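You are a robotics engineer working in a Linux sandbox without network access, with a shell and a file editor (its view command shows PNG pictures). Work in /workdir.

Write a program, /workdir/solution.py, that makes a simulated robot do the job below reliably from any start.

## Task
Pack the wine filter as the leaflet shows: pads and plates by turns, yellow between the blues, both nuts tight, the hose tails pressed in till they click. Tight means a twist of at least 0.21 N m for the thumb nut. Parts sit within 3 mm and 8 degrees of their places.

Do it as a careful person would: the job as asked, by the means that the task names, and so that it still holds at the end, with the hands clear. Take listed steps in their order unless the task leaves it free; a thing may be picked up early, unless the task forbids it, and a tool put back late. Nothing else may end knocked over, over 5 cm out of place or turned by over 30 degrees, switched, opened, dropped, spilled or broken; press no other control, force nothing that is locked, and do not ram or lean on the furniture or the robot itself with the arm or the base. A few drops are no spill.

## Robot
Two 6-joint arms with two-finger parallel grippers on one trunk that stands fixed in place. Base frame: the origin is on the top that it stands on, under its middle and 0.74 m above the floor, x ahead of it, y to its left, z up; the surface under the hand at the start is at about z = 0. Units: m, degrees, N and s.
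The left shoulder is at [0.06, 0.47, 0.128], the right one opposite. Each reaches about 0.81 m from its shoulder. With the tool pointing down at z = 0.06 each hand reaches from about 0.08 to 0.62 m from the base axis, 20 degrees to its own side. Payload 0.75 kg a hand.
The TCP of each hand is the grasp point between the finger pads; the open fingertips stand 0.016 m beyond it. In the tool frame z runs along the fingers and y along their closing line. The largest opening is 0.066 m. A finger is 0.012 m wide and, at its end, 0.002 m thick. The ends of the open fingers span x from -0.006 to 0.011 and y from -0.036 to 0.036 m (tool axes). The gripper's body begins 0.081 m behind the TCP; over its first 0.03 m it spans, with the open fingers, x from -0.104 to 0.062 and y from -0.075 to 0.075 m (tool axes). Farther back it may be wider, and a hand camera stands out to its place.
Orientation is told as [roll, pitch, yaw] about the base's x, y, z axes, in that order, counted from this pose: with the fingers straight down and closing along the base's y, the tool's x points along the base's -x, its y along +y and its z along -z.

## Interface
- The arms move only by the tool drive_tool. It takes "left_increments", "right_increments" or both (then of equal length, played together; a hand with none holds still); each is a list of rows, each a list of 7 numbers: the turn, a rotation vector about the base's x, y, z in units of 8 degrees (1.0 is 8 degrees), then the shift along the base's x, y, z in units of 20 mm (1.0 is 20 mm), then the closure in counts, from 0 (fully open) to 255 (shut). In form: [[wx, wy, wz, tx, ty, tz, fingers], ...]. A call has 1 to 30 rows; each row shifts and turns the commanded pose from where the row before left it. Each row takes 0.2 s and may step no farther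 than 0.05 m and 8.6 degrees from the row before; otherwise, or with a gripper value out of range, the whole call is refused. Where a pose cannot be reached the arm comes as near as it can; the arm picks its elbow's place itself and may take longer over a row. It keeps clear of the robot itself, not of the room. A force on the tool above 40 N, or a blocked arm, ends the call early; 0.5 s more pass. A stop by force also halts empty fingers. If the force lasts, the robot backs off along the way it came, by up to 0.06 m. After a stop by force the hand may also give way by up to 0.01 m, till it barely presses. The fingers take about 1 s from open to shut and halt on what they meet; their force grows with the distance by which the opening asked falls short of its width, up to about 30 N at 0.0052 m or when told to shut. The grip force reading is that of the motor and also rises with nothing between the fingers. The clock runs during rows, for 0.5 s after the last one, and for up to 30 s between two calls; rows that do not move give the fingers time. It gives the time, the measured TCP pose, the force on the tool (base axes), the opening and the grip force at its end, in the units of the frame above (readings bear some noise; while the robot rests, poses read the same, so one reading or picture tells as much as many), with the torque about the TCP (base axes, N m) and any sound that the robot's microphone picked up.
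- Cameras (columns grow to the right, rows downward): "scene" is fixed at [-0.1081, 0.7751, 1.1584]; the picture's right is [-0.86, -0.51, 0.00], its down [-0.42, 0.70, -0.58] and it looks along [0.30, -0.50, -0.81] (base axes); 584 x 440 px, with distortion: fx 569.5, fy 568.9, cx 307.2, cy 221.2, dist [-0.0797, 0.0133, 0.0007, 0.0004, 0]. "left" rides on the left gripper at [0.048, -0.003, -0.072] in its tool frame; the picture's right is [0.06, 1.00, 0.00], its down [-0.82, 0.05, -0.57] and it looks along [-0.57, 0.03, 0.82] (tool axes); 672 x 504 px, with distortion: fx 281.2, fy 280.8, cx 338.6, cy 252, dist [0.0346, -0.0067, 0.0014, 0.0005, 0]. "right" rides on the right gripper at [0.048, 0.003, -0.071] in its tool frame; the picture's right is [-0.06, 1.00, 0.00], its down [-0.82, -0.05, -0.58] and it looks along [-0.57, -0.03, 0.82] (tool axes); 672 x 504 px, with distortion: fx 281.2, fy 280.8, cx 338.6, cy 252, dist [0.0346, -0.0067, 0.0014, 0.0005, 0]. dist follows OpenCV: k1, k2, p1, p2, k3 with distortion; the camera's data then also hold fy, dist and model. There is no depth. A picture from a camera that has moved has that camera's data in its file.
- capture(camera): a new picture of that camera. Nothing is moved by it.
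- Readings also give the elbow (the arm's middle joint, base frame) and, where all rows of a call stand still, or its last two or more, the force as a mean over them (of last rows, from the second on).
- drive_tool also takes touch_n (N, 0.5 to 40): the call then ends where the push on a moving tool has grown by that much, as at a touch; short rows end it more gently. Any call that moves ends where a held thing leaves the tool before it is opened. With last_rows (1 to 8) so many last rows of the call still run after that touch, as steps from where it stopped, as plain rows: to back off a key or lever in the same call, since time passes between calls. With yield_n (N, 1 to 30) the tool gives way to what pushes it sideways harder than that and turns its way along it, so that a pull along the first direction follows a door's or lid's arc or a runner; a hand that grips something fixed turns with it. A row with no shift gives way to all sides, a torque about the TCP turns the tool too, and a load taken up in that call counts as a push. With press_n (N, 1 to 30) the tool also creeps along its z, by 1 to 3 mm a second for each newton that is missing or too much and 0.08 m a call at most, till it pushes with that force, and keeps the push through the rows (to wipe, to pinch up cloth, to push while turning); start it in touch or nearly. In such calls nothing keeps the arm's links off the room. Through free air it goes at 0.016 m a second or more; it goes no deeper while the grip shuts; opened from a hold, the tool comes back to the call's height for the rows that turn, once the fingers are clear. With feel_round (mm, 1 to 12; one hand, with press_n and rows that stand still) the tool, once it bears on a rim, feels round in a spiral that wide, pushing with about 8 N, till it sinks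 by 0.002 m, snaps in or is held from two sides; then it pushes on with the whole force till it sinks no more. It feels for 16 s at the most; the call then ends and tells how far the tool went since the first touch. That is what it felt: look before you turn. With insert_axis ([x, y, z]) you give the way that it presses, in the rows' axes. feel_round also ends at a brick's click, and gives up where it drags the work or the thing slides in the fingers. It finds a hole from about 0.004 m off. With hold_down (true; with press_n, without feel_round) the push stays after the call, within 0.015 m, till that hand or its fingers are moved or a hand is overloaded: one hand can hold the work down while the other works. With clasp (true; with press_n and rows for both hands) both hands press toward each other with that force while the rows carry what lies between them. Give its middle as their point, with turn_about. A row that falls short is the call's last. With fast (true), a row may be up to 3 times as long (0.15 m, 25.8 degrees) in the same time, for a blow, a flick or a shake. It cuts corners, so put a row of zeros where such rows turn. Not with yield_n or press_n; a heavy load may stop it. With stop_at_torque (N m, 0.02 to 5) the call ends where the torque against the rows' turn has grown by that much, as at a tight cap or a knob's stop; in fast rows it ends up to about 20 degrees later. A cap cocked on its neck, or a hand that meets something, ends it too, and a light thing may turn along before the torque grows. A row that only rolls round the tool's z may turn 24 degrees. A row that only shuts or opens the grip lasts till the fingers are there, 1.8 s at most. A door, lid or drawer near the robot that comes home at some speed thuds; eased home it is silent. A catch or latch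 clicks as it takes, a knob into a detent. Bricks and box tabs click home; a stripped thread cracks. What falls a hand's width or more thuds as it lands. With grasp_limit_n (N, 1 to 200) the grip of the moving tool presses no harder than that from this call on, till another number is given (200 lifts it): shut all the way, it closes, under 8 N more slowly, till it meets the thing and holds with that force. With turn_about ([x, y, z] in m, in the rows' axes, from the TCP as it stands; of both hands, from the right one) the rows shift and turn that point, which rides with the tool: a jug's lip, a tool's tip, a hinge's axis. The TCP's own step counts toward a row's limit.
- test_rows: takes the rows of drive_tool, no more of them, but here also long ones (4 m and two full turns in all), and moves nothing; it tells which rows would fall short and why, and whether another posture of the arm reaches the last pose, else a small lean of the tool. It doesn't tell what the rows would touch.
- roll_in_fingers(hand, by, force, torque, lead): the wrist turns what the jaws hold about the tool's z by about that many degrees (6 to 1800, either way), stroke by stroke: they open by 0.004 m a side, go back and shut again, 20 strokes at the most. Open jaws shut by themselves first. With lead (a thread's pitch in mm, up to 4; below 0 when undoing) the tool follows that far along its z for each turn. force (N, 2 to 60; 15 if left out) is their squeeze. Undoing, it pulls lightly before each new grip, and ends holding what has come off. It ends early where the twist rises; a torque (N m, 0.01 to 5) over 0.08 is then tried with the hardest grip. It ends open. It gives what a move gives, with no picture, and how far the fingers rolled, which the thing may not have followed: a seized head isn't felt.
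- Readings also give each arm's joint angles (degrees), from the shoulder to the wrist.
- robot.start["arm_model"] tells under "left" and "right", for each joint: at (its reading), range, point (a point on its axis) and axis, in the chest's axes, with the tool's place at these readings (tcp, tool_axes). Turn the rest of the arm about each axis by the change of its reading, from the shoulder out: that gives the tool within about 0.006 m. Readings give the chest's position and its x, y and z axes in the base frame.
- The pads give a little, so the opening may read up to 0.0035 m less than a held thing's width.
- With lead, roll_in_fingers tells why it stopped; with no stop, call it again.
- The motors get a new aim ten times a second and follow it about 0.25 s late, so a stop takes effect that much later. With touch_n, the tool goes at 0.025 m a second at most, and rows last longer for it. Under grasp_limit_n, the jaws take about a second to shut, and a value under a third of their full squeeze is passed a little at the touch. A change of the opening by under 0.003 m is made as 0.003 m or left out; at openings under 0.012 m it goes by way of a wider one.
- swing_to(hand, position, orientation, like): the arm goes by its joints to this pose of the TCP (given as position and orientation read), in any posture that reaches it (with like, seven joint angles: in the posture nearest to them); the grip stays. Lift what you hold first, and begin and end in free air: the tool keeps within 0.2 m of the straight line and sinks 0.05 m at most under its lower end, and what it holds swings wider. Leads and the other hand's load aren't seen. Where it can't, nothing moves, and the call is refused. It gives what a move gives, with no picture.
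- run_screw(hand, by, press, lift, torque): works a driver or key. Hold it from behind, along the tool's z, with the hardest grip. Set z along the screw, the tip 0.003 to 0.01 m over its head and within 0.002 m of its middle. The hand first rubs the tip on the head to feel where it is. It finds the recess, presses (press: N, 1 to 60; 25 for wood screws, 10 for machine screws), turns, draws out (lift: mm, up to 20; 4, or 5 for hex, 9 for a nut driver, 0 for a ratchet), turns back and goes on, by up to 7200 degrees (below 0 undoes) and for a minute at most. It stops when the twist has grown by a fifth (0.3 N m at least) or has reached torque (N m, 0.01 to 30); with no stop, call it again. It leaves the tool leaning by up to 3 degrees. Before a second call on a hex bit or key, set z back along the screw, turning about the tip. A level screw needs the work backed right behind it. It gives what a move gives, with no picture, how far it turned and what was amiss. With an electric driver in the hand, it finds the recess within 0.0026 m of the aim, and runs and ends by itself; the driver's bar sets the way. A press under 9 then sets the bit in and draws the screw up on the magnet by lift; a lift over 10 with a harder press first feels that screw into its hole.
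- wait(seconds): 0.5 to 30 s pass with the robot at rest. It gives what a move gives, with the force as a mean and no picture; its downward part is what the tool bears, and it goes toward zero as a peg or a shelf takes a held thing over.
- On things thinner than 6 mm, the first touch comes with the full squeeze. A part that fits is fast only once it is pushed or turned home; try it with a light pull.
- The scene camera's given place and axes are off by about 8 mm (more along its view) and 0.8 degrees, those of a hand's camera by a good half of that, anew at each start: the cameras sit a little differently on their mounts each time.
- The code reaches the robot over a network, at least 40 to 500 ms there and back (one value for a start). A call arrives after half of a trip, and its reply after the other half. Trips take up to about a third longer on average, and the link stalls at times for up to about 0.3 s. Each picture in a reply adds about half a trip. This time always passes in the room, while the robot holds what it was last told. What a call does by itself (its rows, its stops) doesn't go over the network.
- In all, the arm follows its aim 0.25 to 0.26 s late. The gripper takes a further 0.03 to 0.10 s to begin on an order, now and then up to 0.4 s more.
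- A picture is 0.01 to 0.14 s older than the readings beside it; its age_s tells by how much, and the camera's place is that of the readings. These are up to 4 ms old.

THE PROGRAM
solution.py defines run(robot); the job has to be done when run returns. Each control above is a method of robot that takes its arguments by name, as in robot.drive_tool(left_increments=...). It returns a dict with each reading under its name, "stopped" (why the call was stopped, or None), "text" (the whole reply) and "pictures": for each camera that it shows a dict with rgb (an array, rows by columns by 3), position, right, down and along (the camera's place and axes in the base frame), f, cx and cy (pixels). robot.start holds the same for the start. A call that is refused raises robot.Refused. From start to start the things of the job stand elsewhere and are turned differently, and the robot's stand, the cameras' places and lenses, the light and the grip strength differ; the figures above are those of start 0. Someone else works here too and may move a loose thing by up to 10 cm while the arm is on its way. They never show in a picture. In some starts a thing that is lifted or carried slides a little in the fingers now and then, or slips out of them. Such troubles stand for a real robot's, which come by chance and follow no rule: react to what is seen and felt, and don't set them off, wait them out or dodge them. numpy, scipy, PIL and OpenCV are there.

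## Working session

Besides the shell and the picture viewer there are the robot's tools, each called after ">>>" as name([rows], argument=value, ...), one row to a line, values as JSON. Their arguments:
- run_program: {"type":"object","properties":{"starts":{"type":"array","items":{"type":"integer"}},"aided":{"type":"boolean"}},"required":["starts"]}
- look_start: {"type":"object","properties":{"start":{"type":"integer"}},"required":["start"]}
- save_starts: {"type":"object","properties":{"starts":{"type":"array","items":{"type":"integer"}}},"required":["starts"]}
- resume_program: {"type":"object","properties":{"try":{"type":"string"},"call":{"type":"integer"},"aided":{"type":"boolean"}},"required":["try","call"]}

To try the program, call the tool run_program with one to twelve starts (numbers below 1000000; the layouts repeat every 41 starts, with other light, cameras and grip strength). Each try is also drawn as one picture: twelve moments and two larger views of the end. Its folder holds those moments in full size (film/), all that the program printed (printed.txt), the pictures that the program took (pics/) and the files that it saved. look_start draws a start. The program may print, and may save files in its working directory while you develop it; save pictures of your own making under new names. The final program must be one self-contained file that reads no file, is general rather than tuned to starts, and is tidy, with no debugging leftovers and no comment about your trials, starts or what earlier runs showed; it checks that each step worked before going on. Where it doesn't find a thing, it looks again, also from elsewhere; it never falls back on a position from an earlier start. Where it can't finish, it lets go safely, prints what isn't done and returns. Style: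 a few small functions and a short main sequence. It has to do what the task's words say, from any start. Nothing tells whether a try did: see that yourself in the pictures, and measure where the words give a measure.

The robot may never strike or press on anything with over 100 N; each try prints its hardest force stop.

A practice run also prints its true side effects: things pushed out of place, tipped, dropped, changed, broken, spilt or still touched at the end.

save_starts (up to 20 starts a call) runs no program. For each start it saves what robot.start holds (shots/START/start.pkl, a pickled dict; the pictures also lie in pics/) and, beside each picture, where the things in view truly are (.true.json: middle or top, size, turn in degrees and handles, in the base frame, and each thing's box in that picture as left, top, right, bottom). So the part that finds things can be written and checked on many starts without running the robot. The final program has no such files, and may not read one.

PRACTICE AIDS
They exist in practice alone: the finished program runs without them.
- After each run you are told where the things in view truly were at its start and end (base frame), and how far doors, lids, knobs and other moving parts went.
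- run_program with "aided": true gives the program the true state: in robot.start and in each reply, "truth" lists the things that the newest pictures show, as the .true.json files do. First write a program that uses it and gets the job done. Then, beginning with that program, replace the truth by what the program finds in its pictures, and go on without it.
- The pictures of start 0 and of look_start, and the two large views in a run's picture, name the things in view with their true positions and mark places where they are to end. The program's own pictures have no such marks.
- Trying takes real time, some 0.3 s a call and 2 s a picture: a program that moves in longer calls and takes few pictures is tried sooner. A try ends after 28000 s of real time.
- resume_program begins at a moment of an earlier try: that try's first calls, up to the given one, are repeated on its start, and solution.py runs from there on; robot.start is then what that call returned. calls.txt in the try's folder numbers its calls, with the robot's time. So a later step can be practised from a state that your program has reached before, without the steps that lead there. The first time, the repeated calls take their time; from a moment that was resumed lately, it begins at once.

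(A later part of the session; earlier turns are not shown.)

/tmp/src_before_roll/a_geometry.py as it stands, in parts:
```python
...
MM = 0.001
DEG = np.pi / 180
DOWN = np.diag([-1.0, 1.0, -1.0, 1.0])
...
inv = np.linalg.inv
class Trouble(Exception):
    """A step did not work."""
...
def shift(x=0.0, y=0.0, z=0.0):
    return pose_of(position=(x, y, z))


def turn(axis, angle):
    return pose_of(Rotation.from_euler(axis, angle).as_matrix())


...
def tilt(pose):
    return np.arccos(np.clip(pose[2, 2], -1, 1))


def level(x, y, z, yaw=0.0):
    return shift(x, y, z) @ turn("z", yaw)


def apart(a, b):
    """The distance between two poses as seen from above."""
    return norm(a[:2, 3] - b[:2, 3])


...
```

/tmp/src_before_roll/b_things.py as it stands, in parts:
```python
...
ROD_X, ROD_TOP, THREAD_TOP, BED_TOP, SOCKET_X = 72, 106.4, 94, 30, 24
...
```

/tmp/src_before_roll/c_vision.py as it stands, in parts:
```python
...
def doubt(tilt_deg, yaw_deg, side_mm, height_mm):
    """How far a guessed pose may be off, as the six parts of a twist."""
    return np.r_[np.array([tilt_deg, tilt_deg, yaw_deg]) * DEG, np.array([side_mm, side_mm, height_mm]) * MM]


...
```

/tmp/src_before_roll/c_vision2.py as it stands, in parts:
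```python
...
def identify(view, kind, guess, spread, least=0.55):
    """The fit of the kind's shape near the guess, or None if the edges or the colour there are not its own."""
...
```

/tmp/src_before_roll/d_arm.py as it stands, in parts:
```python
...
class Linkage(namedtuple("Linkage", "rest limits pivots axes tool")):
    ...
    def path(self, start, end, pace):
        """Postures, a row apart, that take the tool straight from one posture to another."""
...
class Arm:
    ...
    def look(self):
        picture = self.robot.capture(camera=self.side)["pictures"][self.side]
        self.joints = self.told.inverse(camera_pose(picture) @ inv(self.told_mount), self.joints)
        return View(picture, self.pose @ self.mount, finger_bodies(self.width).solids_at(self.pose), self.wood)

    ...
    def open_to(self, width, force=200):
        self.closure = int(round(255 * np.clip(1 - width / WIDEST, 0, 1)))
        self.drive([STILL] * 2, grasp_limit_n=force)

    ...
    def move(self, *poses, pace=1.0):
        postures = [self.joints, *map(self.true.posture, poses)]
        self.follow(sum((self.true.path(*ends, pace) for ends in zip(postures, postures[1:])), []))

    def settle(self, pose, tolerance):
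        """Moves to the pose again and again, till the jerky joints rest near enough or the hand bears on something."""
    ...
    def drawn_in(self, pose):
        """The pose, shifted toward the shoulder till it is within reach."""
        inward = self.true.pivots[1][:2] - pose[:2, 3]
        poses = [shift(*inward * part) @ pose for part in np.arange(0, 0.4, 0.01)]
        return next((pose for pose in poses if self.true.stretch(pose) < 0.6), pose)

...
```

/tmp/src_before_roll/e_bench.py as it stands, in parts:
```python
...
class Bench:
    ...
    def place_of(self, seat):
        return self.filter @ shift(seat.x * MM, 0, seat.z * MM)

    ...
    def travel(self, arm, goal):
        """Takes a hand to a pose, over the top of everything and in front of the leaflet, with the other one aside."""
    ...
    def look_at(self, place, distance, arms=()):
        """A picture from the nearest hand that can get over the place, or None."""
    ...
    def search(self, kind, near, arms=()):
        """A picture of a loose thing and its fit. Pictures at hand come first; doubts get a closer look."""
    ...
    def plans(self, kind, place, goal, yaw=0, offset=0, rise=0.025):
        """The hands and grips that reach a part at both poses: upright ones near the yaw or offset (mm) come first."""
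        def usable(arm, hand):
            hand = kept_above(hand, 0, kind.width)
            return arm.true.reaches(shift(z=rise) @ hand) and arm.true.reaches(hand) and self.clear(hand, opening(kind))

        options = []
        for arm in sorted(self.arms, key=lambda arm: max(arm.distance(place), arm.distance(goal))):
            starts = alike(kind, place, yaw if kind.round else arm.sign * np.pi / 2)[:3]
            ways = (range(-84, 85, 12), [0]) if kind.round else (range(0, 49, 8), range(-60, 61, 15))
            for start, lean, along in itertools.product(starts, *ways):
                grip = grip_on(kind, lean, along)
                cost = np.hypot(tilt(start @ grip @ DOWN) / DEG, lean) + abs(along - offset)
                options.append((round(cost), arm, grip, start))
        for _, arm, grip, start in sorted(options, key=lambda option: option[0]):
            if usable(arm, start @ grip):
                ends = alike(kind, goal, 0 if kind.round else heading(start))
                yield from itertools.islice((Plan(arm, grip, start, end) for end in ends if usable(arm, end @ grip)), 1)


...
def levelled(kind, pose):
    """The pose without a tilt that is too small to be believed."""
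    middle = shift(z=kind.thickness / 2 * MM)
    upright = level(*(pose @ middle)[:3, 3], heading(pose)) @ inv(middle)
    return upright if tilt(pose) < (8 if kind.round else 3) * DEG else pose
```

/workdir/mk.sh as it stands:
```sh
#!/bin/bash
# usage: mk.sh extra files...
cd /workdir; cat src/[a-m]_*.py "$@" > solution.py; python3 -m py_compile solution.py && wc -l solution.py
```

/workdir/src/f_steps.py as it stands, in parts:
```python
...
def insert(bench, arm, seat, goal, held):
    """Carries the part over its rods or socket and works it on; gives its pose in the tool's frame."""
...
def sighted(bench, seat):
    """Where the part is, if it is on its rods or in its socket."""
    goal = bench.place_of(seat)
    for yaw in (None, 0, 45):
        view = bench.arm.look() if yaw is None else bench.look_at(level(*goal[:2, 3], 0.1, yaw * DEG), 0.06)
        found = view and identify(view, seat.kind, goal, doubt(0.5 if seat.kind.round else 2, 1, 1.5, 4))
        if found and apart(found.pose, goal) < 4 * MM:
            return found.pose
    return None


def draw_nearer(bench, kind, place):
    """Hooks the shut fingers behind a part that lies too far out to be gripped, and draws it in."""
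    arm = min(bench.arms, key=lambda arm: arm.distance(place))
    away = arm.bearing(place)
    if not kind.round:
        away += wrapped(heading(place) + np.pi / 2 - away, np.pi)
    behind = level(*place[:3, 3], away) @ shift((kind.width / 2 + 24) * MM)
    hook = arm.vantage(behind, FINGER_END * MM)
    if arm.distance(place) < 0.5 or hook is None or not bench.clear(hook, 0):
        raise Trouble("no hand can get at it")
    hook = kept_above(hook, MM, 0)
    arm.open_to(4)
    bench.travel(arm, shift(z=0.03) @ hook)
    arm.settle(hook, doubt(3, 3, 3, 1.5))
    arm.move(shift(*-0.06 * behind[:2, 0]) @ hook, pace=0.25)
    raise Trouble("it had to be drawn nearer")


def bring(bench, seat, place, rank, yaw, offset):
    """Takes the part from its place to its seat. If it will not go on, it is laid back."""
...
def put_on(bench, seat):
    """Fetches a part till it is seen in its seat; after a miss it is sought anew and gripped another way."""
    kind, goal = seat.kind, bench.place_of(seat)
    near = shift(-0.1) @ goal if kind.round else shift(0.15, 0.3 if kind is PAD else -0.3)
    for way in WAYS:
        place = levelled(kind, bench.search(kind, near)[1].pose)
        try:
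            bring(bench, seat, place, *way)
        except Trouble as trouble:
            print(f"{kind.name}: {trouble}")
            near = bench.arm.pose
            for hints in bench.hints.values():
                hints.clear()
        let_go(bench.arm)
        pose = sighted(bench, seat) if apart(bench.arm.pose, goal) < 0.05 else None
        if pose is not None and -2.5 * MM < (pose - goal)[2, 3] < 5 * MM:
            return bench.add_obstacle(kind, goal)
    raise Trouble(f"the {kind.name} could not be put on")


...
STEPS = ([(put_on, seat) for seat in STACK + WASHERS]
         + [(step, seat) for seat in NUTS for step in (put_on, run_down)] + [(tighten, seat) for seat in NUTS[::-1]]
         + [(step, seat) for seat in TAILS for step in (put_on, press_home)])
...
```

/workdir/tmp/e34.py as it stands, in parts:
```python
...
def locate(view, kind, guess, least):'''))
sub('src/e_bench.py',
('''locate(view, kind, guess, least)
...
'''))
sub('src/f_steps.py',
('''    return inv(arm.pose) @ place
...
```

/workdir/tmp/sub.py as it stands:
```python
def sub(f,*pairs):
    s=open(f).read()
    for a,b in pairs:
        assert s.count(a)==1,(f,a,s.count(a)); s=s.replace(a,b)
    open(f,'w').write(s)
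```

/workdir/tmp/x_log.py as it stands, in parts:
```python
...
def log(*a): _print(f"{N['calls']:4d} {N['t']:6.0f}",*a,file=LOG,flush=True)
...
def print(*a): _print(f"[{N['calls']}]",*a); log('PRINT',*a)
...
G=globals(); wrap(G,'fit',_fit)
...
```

```bash
cd /workdir; python3 - <<'E'
import sys; sys.path.insert(0,'tmp')
from sub import sub
sub('src/f_steps.py',
('''def draw_nearer(bench, kind, place):''','''def caught(bench, kind):
    """The fit of a plate that has fallen with one hole over its rod and its other end on top of the other rod."""
    view = bench.look_at(level(*bench.filter[:2, 3], 0.1, 0), 0.1)
    poses = [bench.filter @ level(x * MM, 0, (ROD_TOP - 35) * MM, yaw * DEG) @ turn("y", np.sign(x) * 14 * DEG)
             @ shift(-x * MM) for x in (ROD_X, -ROD_X) for yaw in (-8, 0, 8)]
    fits = [view and identify(view, kind, pose, doubt(4, 3, 3, 4), 0.68) for pose in poses]
    return max(filter(None, fits), key=lambda found: found.support, default=None)


def draw_nearer(bench, kind, place):'''),
('''        place = levelled(kind, bench.search(kind, near)[1].pose)
        try:
            bring(bench, seat, place, *way)
''','''        found = caught(bench, kind) if not kind.round and apart(near, goal) < 0.05 else None
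        found = found or bench.search(kind, near)[1]
        try:
            bring(bench, seat, levelled(kind, found.pose), *way)
'''))
E
cat > tmp/x_drop2.py <<'E'

# ---- test: let flat parts slip just above the rods
_in_hand=in_hand; _dropped=set(); FIRST=[0]
def in_hand(arm,kind,held):
    held=_in_hand(arm,kind,held)
    if not kind.round and _n[0] not in _dropped and FIRST[0]<_n[0]<=FIRST[0]+2:
        _dropped.add(_n[0])
        arm.open_to(arm.width+4); arm.open_to(66)
        raise Trouble("test drop")
    return held
_run2=run
def run(robot):
    FIRST[0]=int(abs(robot.start['left_position'][0])*1e4)%6
    G['STEPS']=STEPS[:8]
    _run2(robot)
E
./mk.sh tmp/x_log.py tmp/x_drop2.py
```

```text
1221 solution.py
```

>>> run_program(starts=[1,2,3,5,6,8], aided=true)

```text
start 1: the program ran to its end; ended at 449 s after 259 calls; force stops 0; side effects: none; picture: runs/039_start1/film.png
truly, at the start (base frame, m): filter pad middle [0.271, 0.466, 0.018], turned -123.0 degrees; blue filter plate middle [0.11, -0.205, 0.02], turned -84.0 degrees; filter pad middle [0.344, 0.419, 0.018], turned -123.0 degrees; yellow filter plate middle [0.283, -0.188, 0.02], turned -84.0 degrees; filter pad middle [0.417, 0.372, 0.018], turned -123.0 degrees; blue filter plate middle [0.197, -0.196, 0.02], turned -84.0 degrees; filter pad middle [0.49, 0.324, 0.018], turned -123.0 degrees; pressure plate middle [0.37, -0.179, 0.028], turned -84.0 degrees; thick washer middle [0.236, 0.159, 0.018], turned -114.0 degrees; thick washer middle [0.175, 0.02, 0.018], turned -114.0 degrees; thumb nut middle [0.259, 0.212, 0.016], turned -114.0 degrees; hose tail middle [0.215, 0.111, 0.033], turned -114.0 degrees; thumb nut middle [0.151, -0.033, 0.016],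 turned -114.0 degrees; hose tail middle [0.196, 0.067, 0.033], turned -114.0 degrees; pad rest middle [0.38, 0.395, 0.008], turned -123.0 degrees; plate rest middle [0.24, -0.192, 0.008], turned -84.0 degrees
truly, at the end (base frame, m): filter pad middle [0.34, 0.094, 0.032], turned -100.0 degrees; blue filter plate middle [0.34, 0.095, 0.038], turned 80.0 degrees; filter pad middle [0.34, 0.096, 0.044], turned -100.0 degrees; yellow filter plate middle [0.341, 0.095, 0.05], turned -100.0 degrees; filter pad middle [0.34, 0.096, 0.056], turned -100.0 degrees; blue filter plate middle [0.341, 0.096, 0.062], turned -100.0 degrees; filter pad middle [0.34, 0.096, 0.068], turned -100.0 degrees; pressure plate middle [0.34, 0.095, 0.082], turned -100.0 degrees; thick washer middle [0.236, 0.159, 0.018], turned -114.0 degrees; thick washer middle [0.175, 0.02, 0.018], turned -114.0 degrees; thumb nut middle [0.259, 0.212, 0.016], turned -114.0 degrees; hose tail middle [0.215, 0.111, 0.033], turned -114.0 degrees; thumb nut middle [0.151, -0.033, 0.016], turned -114.0 degrees; hose tail middle [0.196, 0.067, 0.033], turned -114.0 degrees; pad rest middle [0.38, 0.395, 0.008], turned -123.0 degrees; plate rest middle [0.24, -0.192, 0.008], turned -84.0 degrees
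[48] filter pad: test drop
[69] heard thud
[70] blue filter plate: test drop
[257] The filter is packed.

start 2: the program ran to its end; ended at 565 s after 286 calls; force stops 0; side effects: none; picture: runs/039_start2/film.png
truly, at the start (base frame, m): filter pad middle [0.193, 0.326, 0.018], turned -91.0 degrees; blue filter plate middle [0.135, -0.261, 0.02], turned -89.0 degrees; filter pad middle [0.28, 0.324, 0.018], turned -91.0 degrees; yellow filter plate middle [0.309, -0.257, 0.02], turned -89.0 degrees; filter pad middle [0.367, 0.322, 0.018], turned -91.0 degrees; blue filter plate middle [0.222, -0.259, 0.02], turned -89.0 degrees; filter pad middle [0.454, 0.32, 0.018], turned -91.0 degrees; pressure plate middle [0.396, -0.255, 0.028], turned -89.0 degrees; thick washer middle [0.133, 0.099, 0.018], turned -93.0 degrees; thick washer middle [0.125, -0.053, 0.018], turned -93.0 degrees; thumb nut middle [0.136, 0.157, 0.016], turned -93.0 degrees; hose tail middle [0.13, 0.047, 0.033], turned -93.0 degrees; thumb nut middle [0.122, -0.111, 0.016], turned -93.0 degrees; hose tail middle [0.128, -0.001, 0.033], turned -93.0 degrees; pad rest middle [0.323, 0.323, 0.008], turned -91.0 degrees; leaflet middle [0.583, 0.016, 0.133], turned -97.0 degrees
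truly, at the end (base frame, m): filter pad middle [0.26, 0.044, 0.032], turned -96.0 degrees; blue filter plate middle [0.26, 0.045, 0.038], turned -96.0 degrees; filter pad middle [0.26, 0.043, 0.044], turned -96.0 degrees; yellow filter plate middle [0.26, 0.044, 0.05], turned -96.0 degrees; filter pad middle [0.26, 0.044, 0.056], turned -96.0 degrees; blue filter plate middle [0.261, 0.047, 0.11], turned -96.0 degrees; filter pad middle [0.454, 0.32, 0.018], turned -91.0 degrees; pressure plate middle [0.396, -0.255, 0.028], turned -89.0 degrees; thick washer middle [0.133, 0.099, 0.018], turned -93.0 degrees; thick washer middle [0.125, -0.053, 0.018], turned -93.0 degrees; thumb nut middle [0.136, 0.157, 0.016], turned -93.0 degrees; hose tail middle [0.13, 0.047, 0.033], turned -93.0 degrees; thumb nut middle [0.122, -0.111, 0.016], turned -93.0 degrees; hose tail middle [0.128, -0.001, 0.033], turned -93.0 degrees; pad rest middle [0.323, 0.323, 0.008], turned -91.0 degrees; plate rest middle [0.266, -0.258, 0.008], turned -89.0 degrees
[185] blue filter plate: test drop
[282] Stopped: no blue filter plate is to be seen. Not done: put_on blue filter plate; put_on filter pad; put_on pressure plate

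start 3: the program ran to its end; ended at 650 s after 282 calls; force stops 0; side effects: none; picture: runs/039_start3/film.png
truly, at the start (base frame, m): filter pad middle [0.308, 0.265, 0.018], turned -81.0 degrees; blue filter plate middle [0.213, -0.333, 0.02], turned -78.0 degrees; filter pad middle [0.394, 0.279, 0.018], turned -81.0 degrees; yellow filter plate middle [0.383, -0.298, 0.02], turned -78.0 degrees; filter pad middle [0.48, 0.293, 0.018], turned -81.0 degrees; blue filter plate middle [0.298, -0.315, 0.02], turned -78.0 degrees; filter pad middle [0.565, 0.307, 0.018], turned -81.0 degrees; pressure plate middle [0.469, -0.28, 0.028], turned -78.0 degrees; thick washer middle [0.261, 0.058, 0.018], turned -103.0 degrees; thick washer middle [0.227, -0.091, 0.018], turned -103.0 degrees; thumb nut middle [0.261, 0.128, 0.016], turned 92.0 degrees; hose tail middle [0.249, 0.007, 0.033], turned -103.0 degrees; thumb nut middle [0.214, -0.147, 0.016], turned -103.0 degrees; hose tail middle [0.239, -0.04, 0.033], turned -103.0 degrees; fittings block middle [0.244, -0.017, 0.01], turned -103.0 degrees; pad rest middle [0.437, 0.286, 0.008], turned -81.0 degrees
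truly, at the end (base frame, m): filter pad middle [0.368, -0.032, 0.032], turned -94.0 degrees; blue filter plate middle [0.368, -0.032, 0.038], turned -94.0 degrees; filter pad middle [0.369, -0.031, 0.044], turned -94.0 degrees; yellow filter plate middle [0.368, -0.032, 0.05], turned -94.0 degrees; filter pad middle [0.369, -0.032, 0.056], turned -94.0 degrees; blue filter plate middle [0.367, -0.07, 0.097], turned -93.0 degrees; filter pad middle [0.565, 0.307, 0.018], turned -81.0 degrees; pressure plate middle [0.469, -0.28, 0.028], turned -78.0 degrees; thick washer middle [0.261, 0.058, 0.018], turned -103.0 degrees; thick washer middle [0.227, -0.091, 0.018], turned -103.0 degrees; thumb nut middle [0.261, 0.128, 0.016], turned 92.0 degrees; hose tail middle [0.249, 0.007, 0.033], turned -103.0 degrees; thumb nut middle [0.214, -0.147, 0.016], turned -103.0 degrees; hose tail middle [0.239, -0.04, 0.033], turned -103.0 degrees; plate rest middle [0.341, -0.306, 0.008], turned -78.0 degrees; pad rest middle [0.437, 0.286, 0.008], turned -81.0 degrees
[180] blue filter plate: test drop
[278] Stopped: no blue filter plate is to be seen. Not done: put_on blue filter plate; put_on filter pad; put_on pressure plate

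start 5: the program ran to its end; ended at 769 s after 379 calls; force stops 0; side effects: none; picture: runs/039_start5/film.png
truly, at the start (base frame, m): filter pad middle [0.357, 0.298, 0.018], turned -92.0 degrees; blue filter plate middle [0.163, -0.266, 0.02], turned -94.0 degrees; filter pad middle [0.444, 0.295, 0.018], turned -92.0 degrees; yellow filter plate middle [0.336, -0.277, 0.02], turned -94.0 degrees; filter pad middle [0.531, 0.292, 0.018], turned -92.0 degrees; blue filter plate middle [0.25, -0.271, 0.02], turned -94.0 degrees; filter pad middle [0.618, 0.289, 0.018], turned -92.0 degrees; pressure plate middle [0.423, -0.283, 0.028], turned -94.0 degrees; thick washer middle [0.212, 0.101, 0.018], turned -106.0 degrees; thick washer middle [0.17, -0.045, 0.018], turned -106.0 degrees; thumb nut middle [0.228, 0.157, 0.016], turned -106.0 degrees; hose tail middle [0.198, 0.051, 0.033], turned -106.0 degrees; thumb nut middle [0.154, -0.101, 0.016], turned -106.0 degrees; hose tail middle [0.184, 0.005, 0.033], turned -106.0 degrees; plate rest middle [0.293, -0.274, 0.008], turned -94.0 degrees; fittings block middle [0.191, 0.028, 0.01], turned -106.0 degrees
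truly, at the end (base frame, m): filter pad middle [0.338, 0.001, 0.032], turned -98.0 degrees; blue filter plate middle [0.338, 0.0, 0.038], turned -98.0 degrees; filter pad middle [0.389, -0.011, 0.017], turned -98.0 degrees; yellow filter plate middle [0.339, 0.0, 0.05], turned -98.0 degrees; filter pad middle [0.338, 0.0, 0.044], turned -98.0 degrees; blue filter plate middle [0.338, 0.0, 0.062], turned -98.0 degrees; filter pad middle [0.337, 0.0, 0.056], turned -98.0 degrees; pressure plate middle [0.423, -0.283, 0.028], turned -94.0 degrees; thick washer middle [0.212, 0.101, 0.018], turned -106.0 degrees; thick washer middle [0.17, -0.045, 0.018], turned -106.0 degrees; thumb nut middle [0.228, 0.157, 0.016], turned -106.0 degrees; hose tail middle [0.198, 0.051, 0.033], turned -106.0 degrees; thumb nut middle [0.154, -0.101, 0.016], turned -106.0 degrees; hose tail middle [0.184, 0.005, 0.033], turned -106.0 degrees; plate rest middle [0.293, -0.274, 0.008], turned -94.0 degrees; pad rest middle [0.488, 0.293, 0.008], turned -92.0 degrees
[116] filter pad: test drop
[135] filter pad: it had to be drawn nearer
[196] yellow filter plate: test drop
[375] Stopped: no filter pad is to be seen. Not done: put_on filter pad; put_on pressure plate

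start 6: the program ran to its end; ended at 455 s after 248 calls; force stops 0; side effects: none; picture: runs/039_start6/film.png
truly, at the start (base frame, m): filter pad middle [0.229, 0.258, 0.018], turned -90.0 degrees; blue filter plate middle [0.205, -0.326, 0.02], turned -81.0 degrees; filter pad middle [0.316, 0.257, 0.018], turned -90.0 degrees; yellow filter plate middle [0.376, -0.298, 0.02], turned -81.0 degrees; filter pad middle [0.403, 0.257, 0.018], turned -90.0 degrees; blue filter plate middle [0.29, -0.312, 0.02], turned -81.0 degrees; filter pad middle [0.49, 0.256, 0.018], turned -90.0 degrees; pressure plate middle [0.462, -0.284, 0.028], turned -81.0 degrees; thick washer middle [0.234, 0.056, 0.018], turned -82.0 degrees; thick washer middle [0.256, -0.094, 0.018], turned -82.0 degrees; thumb nut middle [0.226, 0.114, 0.016], turned -82.0 degrees; hose tail middle [0.242, 0.005, 0.033], turned -82.0 degrees; thumb nut middle [0.265, -0.152, 0.016], turned -82.0 degrees; hose tail middle [0.249, -0.043, 0.033], turned -82.0 degrees; pad rest middle [0.36, 0.257, 0.008], turned -90.0 degrees; fittings block middle [0.245, -0.019, 0.01], turned -82.0 degrees
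truly, at the end (base frame, m): filter pad middle [0.357, 0.005, 0.032], turned -92.0 degrees; blue filter plate middle [0.356, 0.006, 0.038], turned -92.0 degrees; filter pad middle [0.356, 0.007, 0.044], turned -92.0 degrees; yellow filter plate middle [0.357, 0.005, 0.05], turned -92.0 degrees; filter pad middle [0.356, 0.005, 0.056], turned -92.0 degrees; blue filter plate middle [0.357, 0.005, 0.062], turned -91.0 degrees; filter pad middle [0.356, 0.005, 0.068], turned -92.0 degrees; pressure plate middle [0.357, 0.005, 0.082], turned -92.0 degrees; hose tail middle [0.242, 0.005, 0.033], turned -82.0 degrees; thumb nut middle [0.265, -0.152, 0.016], turned -82.0 degrees; hose tail middle [0.249, -0.043, 0.033], turned -82.0 degrees; plate rest middle [0.334, -0.305, 0.008], turned -81.0 degrees; pad rest middle [0.36, 0.257, 0.008], turned -90.0 degrees; fittings block middle [0.245, -0.019, 0.01], turned -82.0 degrees
[189] blue filter plate: test drop
[214] filter pad: test drop
[246] The filter is packed.

start 8: the program ran to its end; ended at 1491 s after 740 calls; force stops 34, the hardest at 47 N; side effects: none; picture: runs/039_start8/film.png
truly, at the start (base frame, m): filter pad middle [0.26, 0.365, 0.018], turned -74.0 degrees; blue filter plate middle [0.149, -0.21, 0.02], turned -68.0 degrees; filter pad middle [0.344, 0.388, 0.018], turned -74.0 degrees; yellow filter plate middle [0.311, -0.146, 0.02], turned -68.0 degrees; filter pad middle [0.428, 0.412, 0.018], turned -74.0 degrees; blue filter plate middle [0.23, -0.178, 0.02], turned -68.0 degrees; filter pad middle [0.511, 0.436, 0.018], turned -74.0 degrees; pressure plate middle [0.392, -0.115, 0.028], turned -68.0 degrees; thick washer middle [0.158, 0.16, 0.018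], turned -102.0 degrees; thick washer middle [0.126, 0.011, 0.018], turned -102.0 degrees; thumb nut middle [0.17, 0.217, 0.016], turned -102.0 degrees; hose tail middle [0.147, 0.109, 0.033], turned -102.0 degrees; thumb nut middle [0.113, -0.045, 0.016], turned -102.0 degrees; hose tail middle [0.137, 0.062, 0.033], turned -102.0 degrees; pad rest middle [0.386, 0.4, 0.008], turned -74.0 degrees; plate rest middle [0.271, -0.162, 0.008], turned -68.0 degrees
truly, at the end (base frame, m): filter pad middle [0.289, 0.113, 0.032], turned -79.0 degrees; blue filter plate middle [0.288, 0.113, 0.038], turned -79.0 degrees; filter pad middle [0.289, 0.113, 0.044], turned -79.0 degrees; yellow filter plate middle [0.29, 0.116, 0.088], turned -77.0 degrees; filter pad middle [0.334, 0.145, 0.078], turned -33.0 degrees; blue filter plate middle [0.343, 0.165, 0.08], turned -15.0 degrees; filter pad middle [0.317, 0.181, 0.086], turned -62.0 degrees; pressure plate middle [0.283, 0.114, 0.118], turned -84.0 degrees; thick washer middle [0.158, 0.16, 0.018], turned -102.0 degrees; thick washer middle [0.126, 0.011, 0.018], turned -102.0 degrees; thumb nut middle [0.17, 0.217, 0.016], turned -102.0 degrees; hose tail middle [0.147, 0.109, 0.033], turned -102.0 degrees; thumb nut middle [0.113, -0.045, 0.016], turned -102.0 degrees; hose tail middle [0.137, 0.062, 0.033], turned -102.0 degrees; pad rest middle [0.386, 0.401, 0.008], turned -74.0 degrees; plate rest middle [0.27, -0.163, 0.008], turned -68.0 degrees
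[119] yellow filter plate: test drop
[140] yellow filter plate: stopped in row 3 (left hand): the held thing left the tool; the commanded pose is now the measured one
[168] filter pad: test drop
[222] blue filter plate: stopped in row 4 (right hand): the force on the tool passed its limit at 46 N (the readings are from after the stop); the commanded pose is now the measured one
[257] filter pad: it does not sit in the fingers
[304] filter pad: it does not sit in the fingers
[364] filter pad: it would not go on
[437] filter pad: it would not go on
[525] filter pad: stopped in row 17 (left hand): the arm was blocked (hand on something outside); the commanded pose is now the measured one
[597] pressure plate: it would not go on
[641] pressure plate: stopped in row 6 (right hand): the force on the tool passed its limit at 43 N (the readings are from after the stop); the commanded pose is now the measured one
[736] Stopped: no pressure plate is to be seen. Not done: put_on pressure plate
```

```bash
cd /workdir; awk '/STEP 3/{f=1} /STEP 5/{f=0} f' runs/039_start8/log.txt | cut -c1-170; echo; awk '/STEP 5/{f=1} /STEP 7/{f=0} f' runs/039_start6/log.txt | grep -v "in_hand" | cut -c1-150; cat > tmp/sig.py <<'E'
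import glob,re,collections,numpy as np
D=collections.defaultdict(list)
for f in sorted(glob.glob('runs/0[23]*/log.txt')):
    if not re.match(r'runs/0(25|28|3[0-7])',f): continue
    L=open(f).read().split('\n')
    for i,l in enumerate(L):
        m=re.search(r'sighted (\w+) .* t(\S+)\) d \[(\S+) (\S+) (\S+) \| (\S+) (\S+) (\S+)\] s(\S+) n(\d+)',l)
        if m and 'STEP' in L[i+1]: D[m[1]].append([float(m[9]),float(m[2]),abs(float(m[5])),float(m[10]),'sighted' in L[i-1]])
for k,v in D.items():
    v=np.array(v); print(k,len(v),'support',np.percentile(v[:,0],[0,1,5,25,50]).round(2),'tilt',np.percentile(v[:,1],[50,95,99,100]).round(1),'yaw',np.percentile(v[:,2],[50,95,99,100]).round(1),'second looks',v[:,4].sum())
E
python3 tmp/sig.py
```

```text
 100    207 STEP 3 put_on yellow filter plate 0 real 152
 105    222   v34 search plate (329.7 -143.0 15.5 h113 t0.2) d [0.1 0.1 0.1 | -1.3 0.0 4.5] s0.96 n232
 105    222   plan right lean 24 x 7 (329.7 -143.0 15.5 h-67 t0.0) (301.0 116.5 97.4 h-78 t0.0)
 108    230   v35 pick plate (328.7 -142.7 16.4 h-68 t0.7) d [-0.1 -0.7 -0.2 | -1.0 0.3 0.9] s0.96 n187
 110    231   v36 pick plate (328.9 -143.3 16.6 h-68 t0.5) d [-0.3 -0.4 0.0 | 0.3 -0.7 0.2] s0.92 n158
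 114    237   shut 55.0 [-0.3 -1.8  4.6]
 114    237   picked [0.2 -0.1 -0.1 | 0.6 0.0 -0.0]
 117    243   v37 in_hand plate (2.9 0.1 10.6 h-0 t155.7) d [-0.1 -0.2 0.0 | -0.6 0.1 0.5] s0.92 n116
 117    243   v37 in_hand plate (2.9 0.1 10.6 h-0 t155.7) d [-0.1 -0.2 0.0 | -0.6 0.1 0.5] s0.92 n116
 117    243   v37 in_hand plate (2.9 0.1 10.5 h-0 t155.7) d [-0.2 -0.2 -0.0 | -0.6 0.1 0.5] s0.93 n117
 119    246 PRINT yellow filter plate: test drop
 122    249   v38 sighted plate (297.4 118.3 44.0 h103 t1.4) d [0.5 -1.3 0.9 | -3.5 1.8 -2.0] s0.54 n105
 125    259   v39 sighted plate (302.8 121.9 57.7 h104 t6.8) d [5.0 -4.7 1.5 | 1.9 5.4 11.7] s0.65 n155
 127    263   v40 sighted plate (301.4 114.0 51.4 h103 t3.3) d [0.4 -3.3 0.2 | 0.4 -2.4 5.4] s0.56 n124
 129    266   v41 caught plate (293.8 119.9 89.8 h95 t18.8) d [-4.7 -1.5 1.1 | 2.9 2.8 1.0] s0.38 n91
 129    266   v41 caught plate (300.0 117.3 90.2 h103 t13.0) d [2.5 -3.5 0.8 | -0.5 -1.3 1.4] s0.91 n218
 129    266   v41 caught plate (302.4 115.4 88.0 h109 t16.1) d [-0.6 -3.7 -0.9 | -7.5 -5.9 -0.8] s0.34 n77
 129    266   v41 caught plate (303.7 120.5 88.2 h96 t16.8) d [2.9 -2.3 1.7 | -7.3 4.7 -0.6] s0.33 n79
 129    266   v41 caught plate (299.9 106.1 92.2 h103 t8.0) d [-6.0 -5.5 0.0 | -1.5 -8.3 3.3] s0.65 n156
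 129    266   v41 caught plate (294.5 109.3 95.7 h110 t8.1) d [-6.3 -0.4 -0.4 | 2.4 -2.3 6.9] s0.44 n106
 129    266   plan left lean 8 x 19 (300.0 117.3 90.2 h-77 t13.0) (301.0 116.5 97.4 h-78 t0.0)
 132    273   v42 pick plate (300.4 116.8 89.8 h-77 t12.9) d [0.2 -0.2 -0.1 | 0.4 -0.5 -0.4] s0.98 n122
 134    274   v43 pick plate (300.1 116.3 90.1 h-77 t13.0) d [-0.3 0.2 -0.1 | -0.3 -0.5 0.2] s0.93 n115
 138    280   shut 55.0 [-4.6  6.9  0.3]
 138    280   picked [-0.1 -0.4 0.2 | -0.3 0.0 0.7]
 140    283   REPLY stopped in row 3 (left hand): the held thing left the tool; the commanded pose is now the measured one heard None
 140    283 PRINT yellow filter plate: stopped in row 3 (left hand): the held thing left the tool; the commanded pose is now the measured one
 143    286   v44 sighted plate (298.1 115.3 45.8 h102 t1.8) d [-1.3 -1.2 -0.3 | -2.8 -1.2 -0.2] s0.68 n72
 145    291   v45 sighted plate (302.9 118.0 50.1 h102 t6.3) d [3.9 -5.0 -0.1 | 1.9 1.6 4.1] s0.65 n147
 145    291 STEP 4 put_on filter pad 0 real 205
 155    319   v49 search pad (435.3 418.8 16.4 h107 t0.9) d [0.8 -0.3 2.1 | -0.7 -2.2 5.4] s0.83 n214
 155    319   plan left lean 0 x 2 (435.3 418.8 16.4 h107 t0.0) (301.0 116.5 97.4 h102 t0.0)
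 158    328   v50 pick pad (435.6 418.7 16.3 h107 t0.2) d [-0.1 0.1 -0.3 | 0.3 -0.1 -0.1] s0.96 n132
 160    330   v51 pick pad (435.1 418.8 15.7 h107 t0.1) d [0.0 -0.1 -0.0 | -0.5 0.1 -0.6] s0.97 n130
 163    335   shut 55.4 [-1.7 -0.3  3.2]
 163    335   picked [0.5 -0.1 -0.4 | 0.8 0.0 -1.4]
 166    341   v52 in_hand pad (3.1 0.0 8.1 h-0 t179.5) d [0.0 -0.2 0.2 | -0.2 0.0 0.5] s0.94 n114
 166    341   v52 in_hand pad (3.1 0.0 8.1 h-0 t179.5) d [0.0 -0.2 0.2 | -0.2 0.0 0.5] s0.94 n114
 166    341   v52 in_hand pad (3.1 0.0 8.1 h-0 t179.4) d [0.0 -0.2 0.2 | -0.2 0.0 0.5] s0.94 n114
 168    345 PRINT filter pad: test drop
 171    347   v53 sighted pad (292.7 115.1 65.1 h101 t1.9) d [-1.9 -0.2 -0.9 | -8.2 -1.3 11.1] s0.51 n72
 173    353   v54 sighted pad (300.3 117.2 55.4 h102 t3.4) d [0.7 -3.3 0.2 | -0.7 0.7 1.4] s0.60 n143

 174    318 STEP 5 put_on blue filter plate 0 real 237
 174    318   v35 search plate (286.2 -311.3 14.9 h99 t0.7) d [-0.7 -0.1 1.1 | 0.2 -0.3 3.9] s0.83 n209
 174    318   plan right lean 0 x 2 (286.2 -311.3 14.9 h-81 t0.0) (355.8 5.9 97.4 h-92 t0.0)
 178    330   v47 pick plate (285.1 -311.8 15.4 h-81 t0.3) d [-0.3 -0.0 0.2 | -1.1 -0.5 0.5] s0.97 n130
 180    331   v48 pick plate (285.0 -311.4 16.0 h-81 t0.3) d [-0.2 -0.2 0.0 | -0.1 0.4 0.6] s0.98 n128
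 184    336   shut 55.0 [0.4 0.3 2.4]
 184    336   picked [0.1 -0.0 0.0 | 0.6 0.0 0.7]
 189    347 PRINT blue filter plate: test drop
 192    349   v50 sighted plate (356.1 5.5 58.0 h88 t0.8) d [-0.8 0.1 0.2 | 0.3 -0.4 -0.0] s0.88 n117
 192    349 STEP 6 put_on filter pad 0 real 257
 194    355   v51 search pad (496.6 256.2 14.5 h90 t0.8) d [0.8 -0.4 0.2 | -5.4 18.2 3.5] s0.79 n211
 197    365   v52 search pad (491.8 253.6 17.9 h89 t1.4) d [-0.8 -1.0 -1.1 | -4.9 -2.6 3.4] s0.92 n231
 197    365   plan left lean 0 x 2 (491.7 253.6 17.9 h89 t0.0) (355.8 5.9 97.4 h88 t0.0)
 200    373   v53 pick pad (492.2 254.2 17.7 h89 t0.3) d [-0.3 0.1 0.0 | 0.5 0.6 -0.2] s0.97 n133
 202    374   v54 pick pad (491.9 254.7 17.3 h89 t0.2) d [-0.2 0.0 0.0 | -0.3 0.5 -0.4] s0.98 n134
 209    383   shut 55.2 [ 9.2 -3.2 -0.3]
 209    383   picked [0.0 0.2 -0.3 | -0.0 0.0 -0.2]
 214    392 PRINT filter pad: test drop
 217    395   v56 sighted pad (355.4 5.2 66.9 h88 t0.2) d [0.0 0.2 -0.1 | -0.4 -0.7 0.9] s0.94 n129
pad 227 support [0.86 0.87 0.88 0.92 0.93] tilt [0.2 0.5 0.6 0.7] yaw [0.1 0.4 0.5 0.5] second looks 0.0
plate 227 support [0.74 0.76 0.78 0.83 0.88] tilt [0.3 0.9 1.1 1.5] yaw [0.1 0.4 0.5 0.6] second looks 0.0
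washer 105 support [0.59 0.6  0.62 0.67 0.7 ] tilt [0.  0.  0.1 0.1] yaw [0. 0. 0. 0.] second looks 0.0
nut 102 support [0.66 0.71 0.75 0.78 0.81] tilt [0.1 0.1 0.2 0.2] yaw [0. 0. 0. 0.] second looks 0.0
tail 98 support [0.66 0.72 0.75 0.79 0.83] tilt [0.1 0.2 0.2 0.3] yaw [0. 0. 0. 0.] second looks 0.0
```

```bash
cd /workdir; python3 - <<'E'
import sys; sys.path.insert(0,'tmp')
from sub import sub
sub('src/f_steps.py',
('''    goal = bench.place_of(seat)
    for yaw in (None, 0, 45):
        view = bench.arm.look() if yaw is None else bench.look_at(level(*goal[:2, 3], 0.1, yaw * DEG), 0.06)
        found = view and identify(view, seat.kind, goal, doubt(0.5 if seat.kind.round else 2, 1, 1.5, 4))
        if found and apart(found.pose, goal) < 4 * MM:
''','''    goal, (lean, least) = bench.place_of(seat), (0.5, 0.55) if seat.kind.round else (2, 0.7)
    for yaw in (None, 0, 45):
        view = bench.arm.look() if yaw is None else bench.look_at(level(*goal[:2, 3], 0.1, yaw * DEG), 0.06)
        found = view and identify(view, seat.kind, goal, doubt(lean, 1, 1.5, 4), least)
        if found and apart(found.pose, goal) < 4 * MM and tilt(found.pose) < 4 * DEG:
'''),
('''    """The fit of a plate that has fallen with one hole over its rod and its other end on top of the other rod."""
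    view = bench.look_at(level(*bench.filter[:2, 3], 0.1, 0), 0.1)
    poses = [bench.filter @ level(x * MM, 0, (ROD_TOP - 35) * MM, yaw * DEG) @ turn("y", np.sign(x) * 14 * DEG)
             @ shift(-x * MM) for x in (ROD_X, -ROD_X) for yaw in (-8, 0, 8)]
''','''    """The fit of a fallen plate that lies on top of both rods, or on one of them with a hole over the other."""
    view = bench.look_at(level(*bench.filter[:2, 3], 0.1, 0), 0.1)
    poses = [bench.filter @ level(end * ROD_X * MM, 0, (ROD_TOP - 35 * abs(end)) * MM, yaw * DEG)
             @ turn("y", end * 14 * DEG) @ shift(-end * ROD_X * MM) for end in (-1, 0, 1) for yaw in (-8, 0, 8)]
'''))
sub('src/e_bench.py',
('''                cost = np.hypot(tilt(start @ grip @ DOWN) / DEG, lean) + abs(along - offset)
''','''                uphill = along * start[2, 0]  # A plate that slopes on a rod binds unless it is lifted by its low end.
                cost = np.hypot(tilt(start @ grip @ DOWN) / DEG, lean) + abs(along - offset) + 7 * uphill
'''))
E
cat > tmp/x_drop2.py <<'E'

# ---- test: leave a flat part with one hole over its rod and the other end on top of the other rod
_insert=insert; _dropped=set(); FIRST=[0]
def insert(bench, arm, seat, goal, held):
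    if _n[0] not in _dropped and _n[0] in FIRST:
        _dropped.add(_n[0]); end=1 if len(_dropped)%2 else -1
        arm.move(arm.drawn_in(shift(z=0.03) @ arm.pose), pace=0.5)
        at=lambda h: shift(z=(seat.mouth+h)*MM-goal[2,3])@goal@shift(end*ROD_X*MM)@turn('z',1.2*DEG)@shift(-end*ROD_X*MM)@inv(held)
        bench.travel(arm,at(22)); held=in_hand(arm,seat.kind,held)
        arm.move(at(12),pace=.2); arm.settle(at(8),doubt(0.8,0.25,0.5,1.5))
        arm.open_to(arm.width+4); arm.open_to(66)
        raise Trouble("test drop")
    return _insert(bench, arm, seat, goal, held)
_run2=run
def run(robot):
    FIRST[:]=[2,3,4,7,8]
    G['STEPS']=STEPS[:8]
    _run2(robot)
E
./mk.sh tmp/x_log.py tmp/x_drop2.py
```

```text
1225 solution.py
```

>>> run_program(starts=[2,6,8,9], aided=true)

```text
start 2: the program ran to its end; ended at 499 s after 244 calls; force stops 0; side effects: none; picture: runs/040_start2/film.png
truly, at the start (base frame, m): filter pad middle [0.193, 0.326, 0.018], turned -91.0 degrees; blue filter plate middle [0.135, -0.261, 0.02], turned -89.0 degrees; filter pad middle [0.28, 0.324, 0.018], turned -91.0 degrees; yellow filter plate middle [0.309, -0.257, 0.02], turned -89.0 degrees; filter pad middle [0.367, 0.322, 0.018], turned -91.0 degrees; blue filter plate middle [0.222, -0.259, 0.02], turned -89.0 degrees; filter pad middle [0.454, 0.32, 0.018], turned -91.0 degrees; pressure plate middle [0.396, -0.255, 0.028], turned -89.0 degrees; thick washer middle [0.133, 0.099, 0.018], turned -93.0 degrees; thick washer middle [0.125, -0.053, 0.018], turned -93.0 degrees; thumb nut middle [0.136, 0.157, 0.016], turned -93.0 degrees; hose tail middle [0.13, 0.047, 0.033], turned -93.0 degrees; thumb nut middle [0.122, -0.111, 0.016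], turned -93.0 degrees; hose tail middle [0.128, -0.001, 0.033], turned -93.0 degrees; pad rest middle [0.323, 0.323, 0.008], turned -91.0 degrees; leaflet middle [0.583, 0.016, 0.133], turned -97.0 degrees
truly, at the end (base frame, m): filter pad middle [0.26, 0.044, 0.032], turned -96.0 degrees; blue filter plate middle [0.259, 0.044, 0.038], turned -96.0 degrees; filter pad middle [0.28, 0.324, 0.018], turned -91.0 degrees; yellow filter plate middle [0.309, -0.257, 0.02], turned -89.0 degrees; filter pad middle [0.367, 0.322, 0.018], turned -91.0 degrees; blue filter plate middle [0.26, 0.043, 0.046], turned 84.0 degrees; filter pad middle [0.454, 0.32, 0.018], turned -91.0 degrees; pressure plate middle [0.396, -0.255, 0.028], turned -89.0 degrees; thick washer middle [0.133, 0.099, 0.018], turned -93.0 degrees; thick washer middle [0.125, -0.053, 0.018], turned -93.0 degrees; thumb nut middle [0.136, 0.157, 0.016], turned -93.0 degrees; hose tail middle [0.13, 0.047, 0.033], turned -93.0 degrees; thumb nut middle [0.122, -0.111, 0.016], turned -93.0 degrees; hose tail middle [0.128, -0.001, 0.033], turned -93.0 degrees; pad rest middle [0.323, 0.323, 0.008], turned -91.0 degrees; plate rest middle [0.266, -0.258, 0.008], turned -89.0 degrees
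[83] blue filter plate: test drop
[240] Stopped: no blue filter plate is to be seen. Not done: put_on blue filter plate; put_on filter pad; put_on yellow filter plate; put_on filter pad; put_on blue filter plate; put_on filter pad; put_on pressure plate

start 6: the program ran to its end; ended at 631 s after 301 calls; force stops 0; side effects: none; picture: runs/040_start6/film.png
truly, at the start (base frame, m): filter pad middle [0.229, 0.258, 0.018], turned -90.0 degrees; blue filter plate middle [0.205, -0.326, 0.02], turned -81.0 degrees; filter pad middle [0.316, 0.257, 0.018], turned -90.0 degrees; yellow filter plate middle [0.376, -0.298, 0.02], turned -81.0 degrees; filter pad middle [0.403, 0.257, 0.018], turned -90.0 degrees; blue filter plate middle [0.29, -0.312, 0.02], turned -81.0 degrees; filter pad middle [0.49, 0.256, 0.018], turned -90.0 degrees; pressure plate middle [0.462, -0.284, 0.028], turned -81.0 degrees; thick washer middle [0.234, 0.056, 0.018], turned -82.0 degrees; thick washer middle [0.256, -0.094, 0.018], turned -82.0 degrees; thumb nut middle [0.226, 0.114, 0.016], turned -82.0 degrees; hose tail middle [0.242, 0.005, 0.033], turned -82.0 degrees; thumb nut middle [0.265, -0.152, 0.016], turned -82.0 degrees; hose tail middle [0.249, -0.043, 0.033], turned -82.0 degrees; pad rest middle [0.36, 0.257, 0.008], turned -90.0 degrees; fittings block middle [0.245, -0.019, 0.01], turned -82.0 degrees
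truly, at the end (base frame, m): filter pad middle [0.357, 0.005, 0.032], turned -92.0 degrees; blue filter plate middle [0.357, 0.006, 0.038], turned -92.0 degrees; filter pad middle [0.316, 0.257, 0.018], turned -90.0 degrees; yellow filter plate middle [0.376, -0.298, 0.02], turned -81.0 degrees; filter pad middle [0.403, 0.257, 0.018], turned -90.0 degrees; blue filter plate middle [0.356, 0.005, 0.046], turned 88.0 degrees; filter pad middle [0.49, 0.256, 0.018], turned -90.0 degrees; pressure plate middle [0.462, -0.284, 0.028], turned -81.0 degrees; thick washer middle [0.234, 0.056, 0.018], turned -82.0 degrees; thick washer middle [0.256, -0.094, 0.018], turned -82.0 degrees; thumb nut middle [0.226, 0.114, 0.016], turned -82.0 degrees; hose tail middle [0.242, 0.005, 0.033], turned -82.0 degrees; thumb nut middle [0.265, -0.152, 0.016], turned -82.0 degrees; hose tail middle [0.249, -0.043, 0.033], turned -82.0 degrees; plate rest middle [0.333, -0.305, 0.008], turned -81.0 degrees; pad rest middle [0.36, 0.257, 0.008], turned -90.0 degrees
[93] blue filter plate: test drop
[297] Stopped: no blue filter plate is to be seen. Not done: put_on blue filter plate; put_on filter pad; put_on yellow filter plate; put_on filter pad; put_on blue filter plate; put_on filter pad; put_on pressure plate

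start 8: the program ran to its end; ended at 518 s after 243 calls; force stops 0; side effects: none; picture: runs/040_start8/film.png
truly, at the start (base frame, m): filter pad middle [0.26, 0.365, 0.018], turned -74.0 degrees; blue filter plate middle [0.149, -0.21, 0.02], turned -68.0 degrees; filter pad middle [0.344, 0.388, 0.018], turned -74.0 degrees; yellow filter plate middle [0.311, -0.146, 0.02], turned -68.0 degrees; filter pad middle [0.428, 0.412, 0.018], turned -74.0 degrees; blue filter plate middle [0.23, -0.178, 0.02], turned -68.0 degrees; filter pad middle [0.511, 0.436, 0.018], turned -74.0 degrees; pressure plate middle [0.392, -0.115, 0.028], turned -68.0 degrees; thick washer middle [0.158, 0.16, 0.018], turned -102.0 degrees; thick washer middle [0.126, 0.011, 0.018], turned -102.0 degrees; thumb nut middle [0.17, 0.217, 0.016], turned -102.0 degrees; hose tail middle [0.147, 0.109, 0.033], turned -102.0 degrees; thumb nut middle [0.113, -0.045, 0.016], turned -102.0 degrees; hose tail middle [0.137, 0.062, 0.033], turned -102.0 degrees; pad rest middle [0.386, 0.4, 0.008], turned -74.0 degrees; plate rest middle [0.271, -0.162, 0.008], turned -68.0 degrees
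truly, at the end (base frame, m): filter pad middle [0.288, 0.114, 0.032], turned -78.0 degrees; blue filter plate middle [0.288, 0.114, 0.038], turned -79.0 degrees; filter pad middle [0.344, 0.388, 0.018], turned -74.0 degrees; yellow filter plate middle [0.311, -0.146, 0.02], turned -68.0 degrees; filter pad middle [0.428, 0.412, 0.018], turned -74.0 degrees; blue filter plate middle [0.288, 0.113, 0.046], turned -79.0 degrees; filter pad middle [0.511, 0.436, 0.018], turned -74.0 degrees; pressure plate middle [0.392, -0.115, 0.028], turned -68.0 degrees; thick washer middle [0.158, 0.16, 0.018], turned -102.0 degrees; thick washer middle [0.126, 0.011, 0.018], turned -102.0 degrees; thumb nut middle [0.17, 0.217, 0.016], turned -102.0 degrees; hose tail middle [0.147, 0.109, 0.033], turned -102.0 degrees; thumb nut middle [0.113, -0.045, 0.016], turned -102.0 degrees; hose tail middle [0.137, 0.062, 0.033], turned -102.0 degrees; pad rest middle [0.386, 0.4, 0.008], turned -74.0 degrees; plate rest middle [0.271, -0.162, 0.008], turned -68.0 degrees
[75] blue filter plate: test drop
[239] Stopped: no blue filter plate is to be seen. Not done: put_on blue filter plate; put_on filter pad; put_on yellow filter plate; put_on filter pad; put_on blue filter plate; put_on filter pad; put_on pressure plate

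start 9: the program ran to its end; ended at 555 s after 238 calls; force stops 0; side effects: none; picture: runs/040_start9/film.png
truly, at the start (base frame, m): filter pad middle [0.24, 0.344, 0.018], turned -105.0 degrees; blue filter plate middle [0.186, -0.311, 0.02], turned -73.0 degrees; filter pad middle [0.324, 0.322, 0.018], turned -105.0 degrees; yellow filter plate middle [0.352, -0.261, 0.02], turned -73.0 degrees; filter pad middle [0.408, 0.3, 0.018], turned -105.0 degrees; blue filter plate middle [0.269, -0.286, 0.02], turned -73.0 degrees; filter pad middle [0.492, 0.278, 0.018], turned -105.0 degrees; pressure plate middle [0.436, -0.236, 0.028], turned -73.0 degrees; thick washer middle [0.237, 0.114, 0.018], turned -96.0 degrees; thick washer middle [0.22, -0.037, 0.018], turned -96.0 degrees; thumb nut middle [0.244, 0.172, 0.016], turned -96.0 degrees; hose tail middle [0.231, 0.062, 0.033], turned -96.0 degrees; thumb nut middle [0.203, -0.104, 0.016], turned -50.0 degrees; hose tail middle [0.226, 0.015, 0.033], turned -96.0 degrees; fittings block middle [0.229, 0.039, 0.01], turned -96.0 degrees; pad rest middle [0.366, 0.311, 0.008], turned -105.0 degrees
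truly, at the end (base frame, m): filter pad middle [0.339, 0.031, 0.032], turned -92.0 degrees; blue filter plate middle [0.339, 0.031, 0.038], turned 88.0 degrees; filter pad middle [0.324, 0.322, 0.018], turned -105.0 degrees; yellow filter plate middle [0.352, -0.261, 0.02], turned -73.0 degrees; filter pad middle [0.408, 0.3, 0.018], turned -105.0 degrees; blue filter plate middle [0.338, 0.031, 0.046], turned 87.0 degrees; filter pad middle [0.492, 0.278, 0.018], turned -105.0 degrees; pressure plate middle [0.436, -0.236, 0.028], turned -73.0 degrees; thick washer middle [0.237, 0.114, 0.018], turned -96.0 degrees; thick washer middle [0.22, -0.037, 0.018], turned -96.0 degrees; thumb nut middle [0.244, 0.172, 0.016], turned -96.0 degrees; hose tail middle [0.231, 0.062, 0.033], turned -96.0 degrees; thumb nut middle [0.203, -0.104, 0.016], turned -50.0 degrees; hose tail middle [0.226, 0.015, 0.033], turned -96.0 degrees; plate rest middle [0.311, -0.273, 0.008], turned -73.0 degrees; pad rest middle [0.366, 0.311, 0.008], turned -105.0 degrees
[72] blue filter plate: test drop
[234] Stopped: no blue filter plate is to be seen. Not done: put_on blue filter plate; put_on filter pad; put_on yellow filter plate; put_on filter pad; put_on blue filter plate; put_on filter pad; put_on pressure plate
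```

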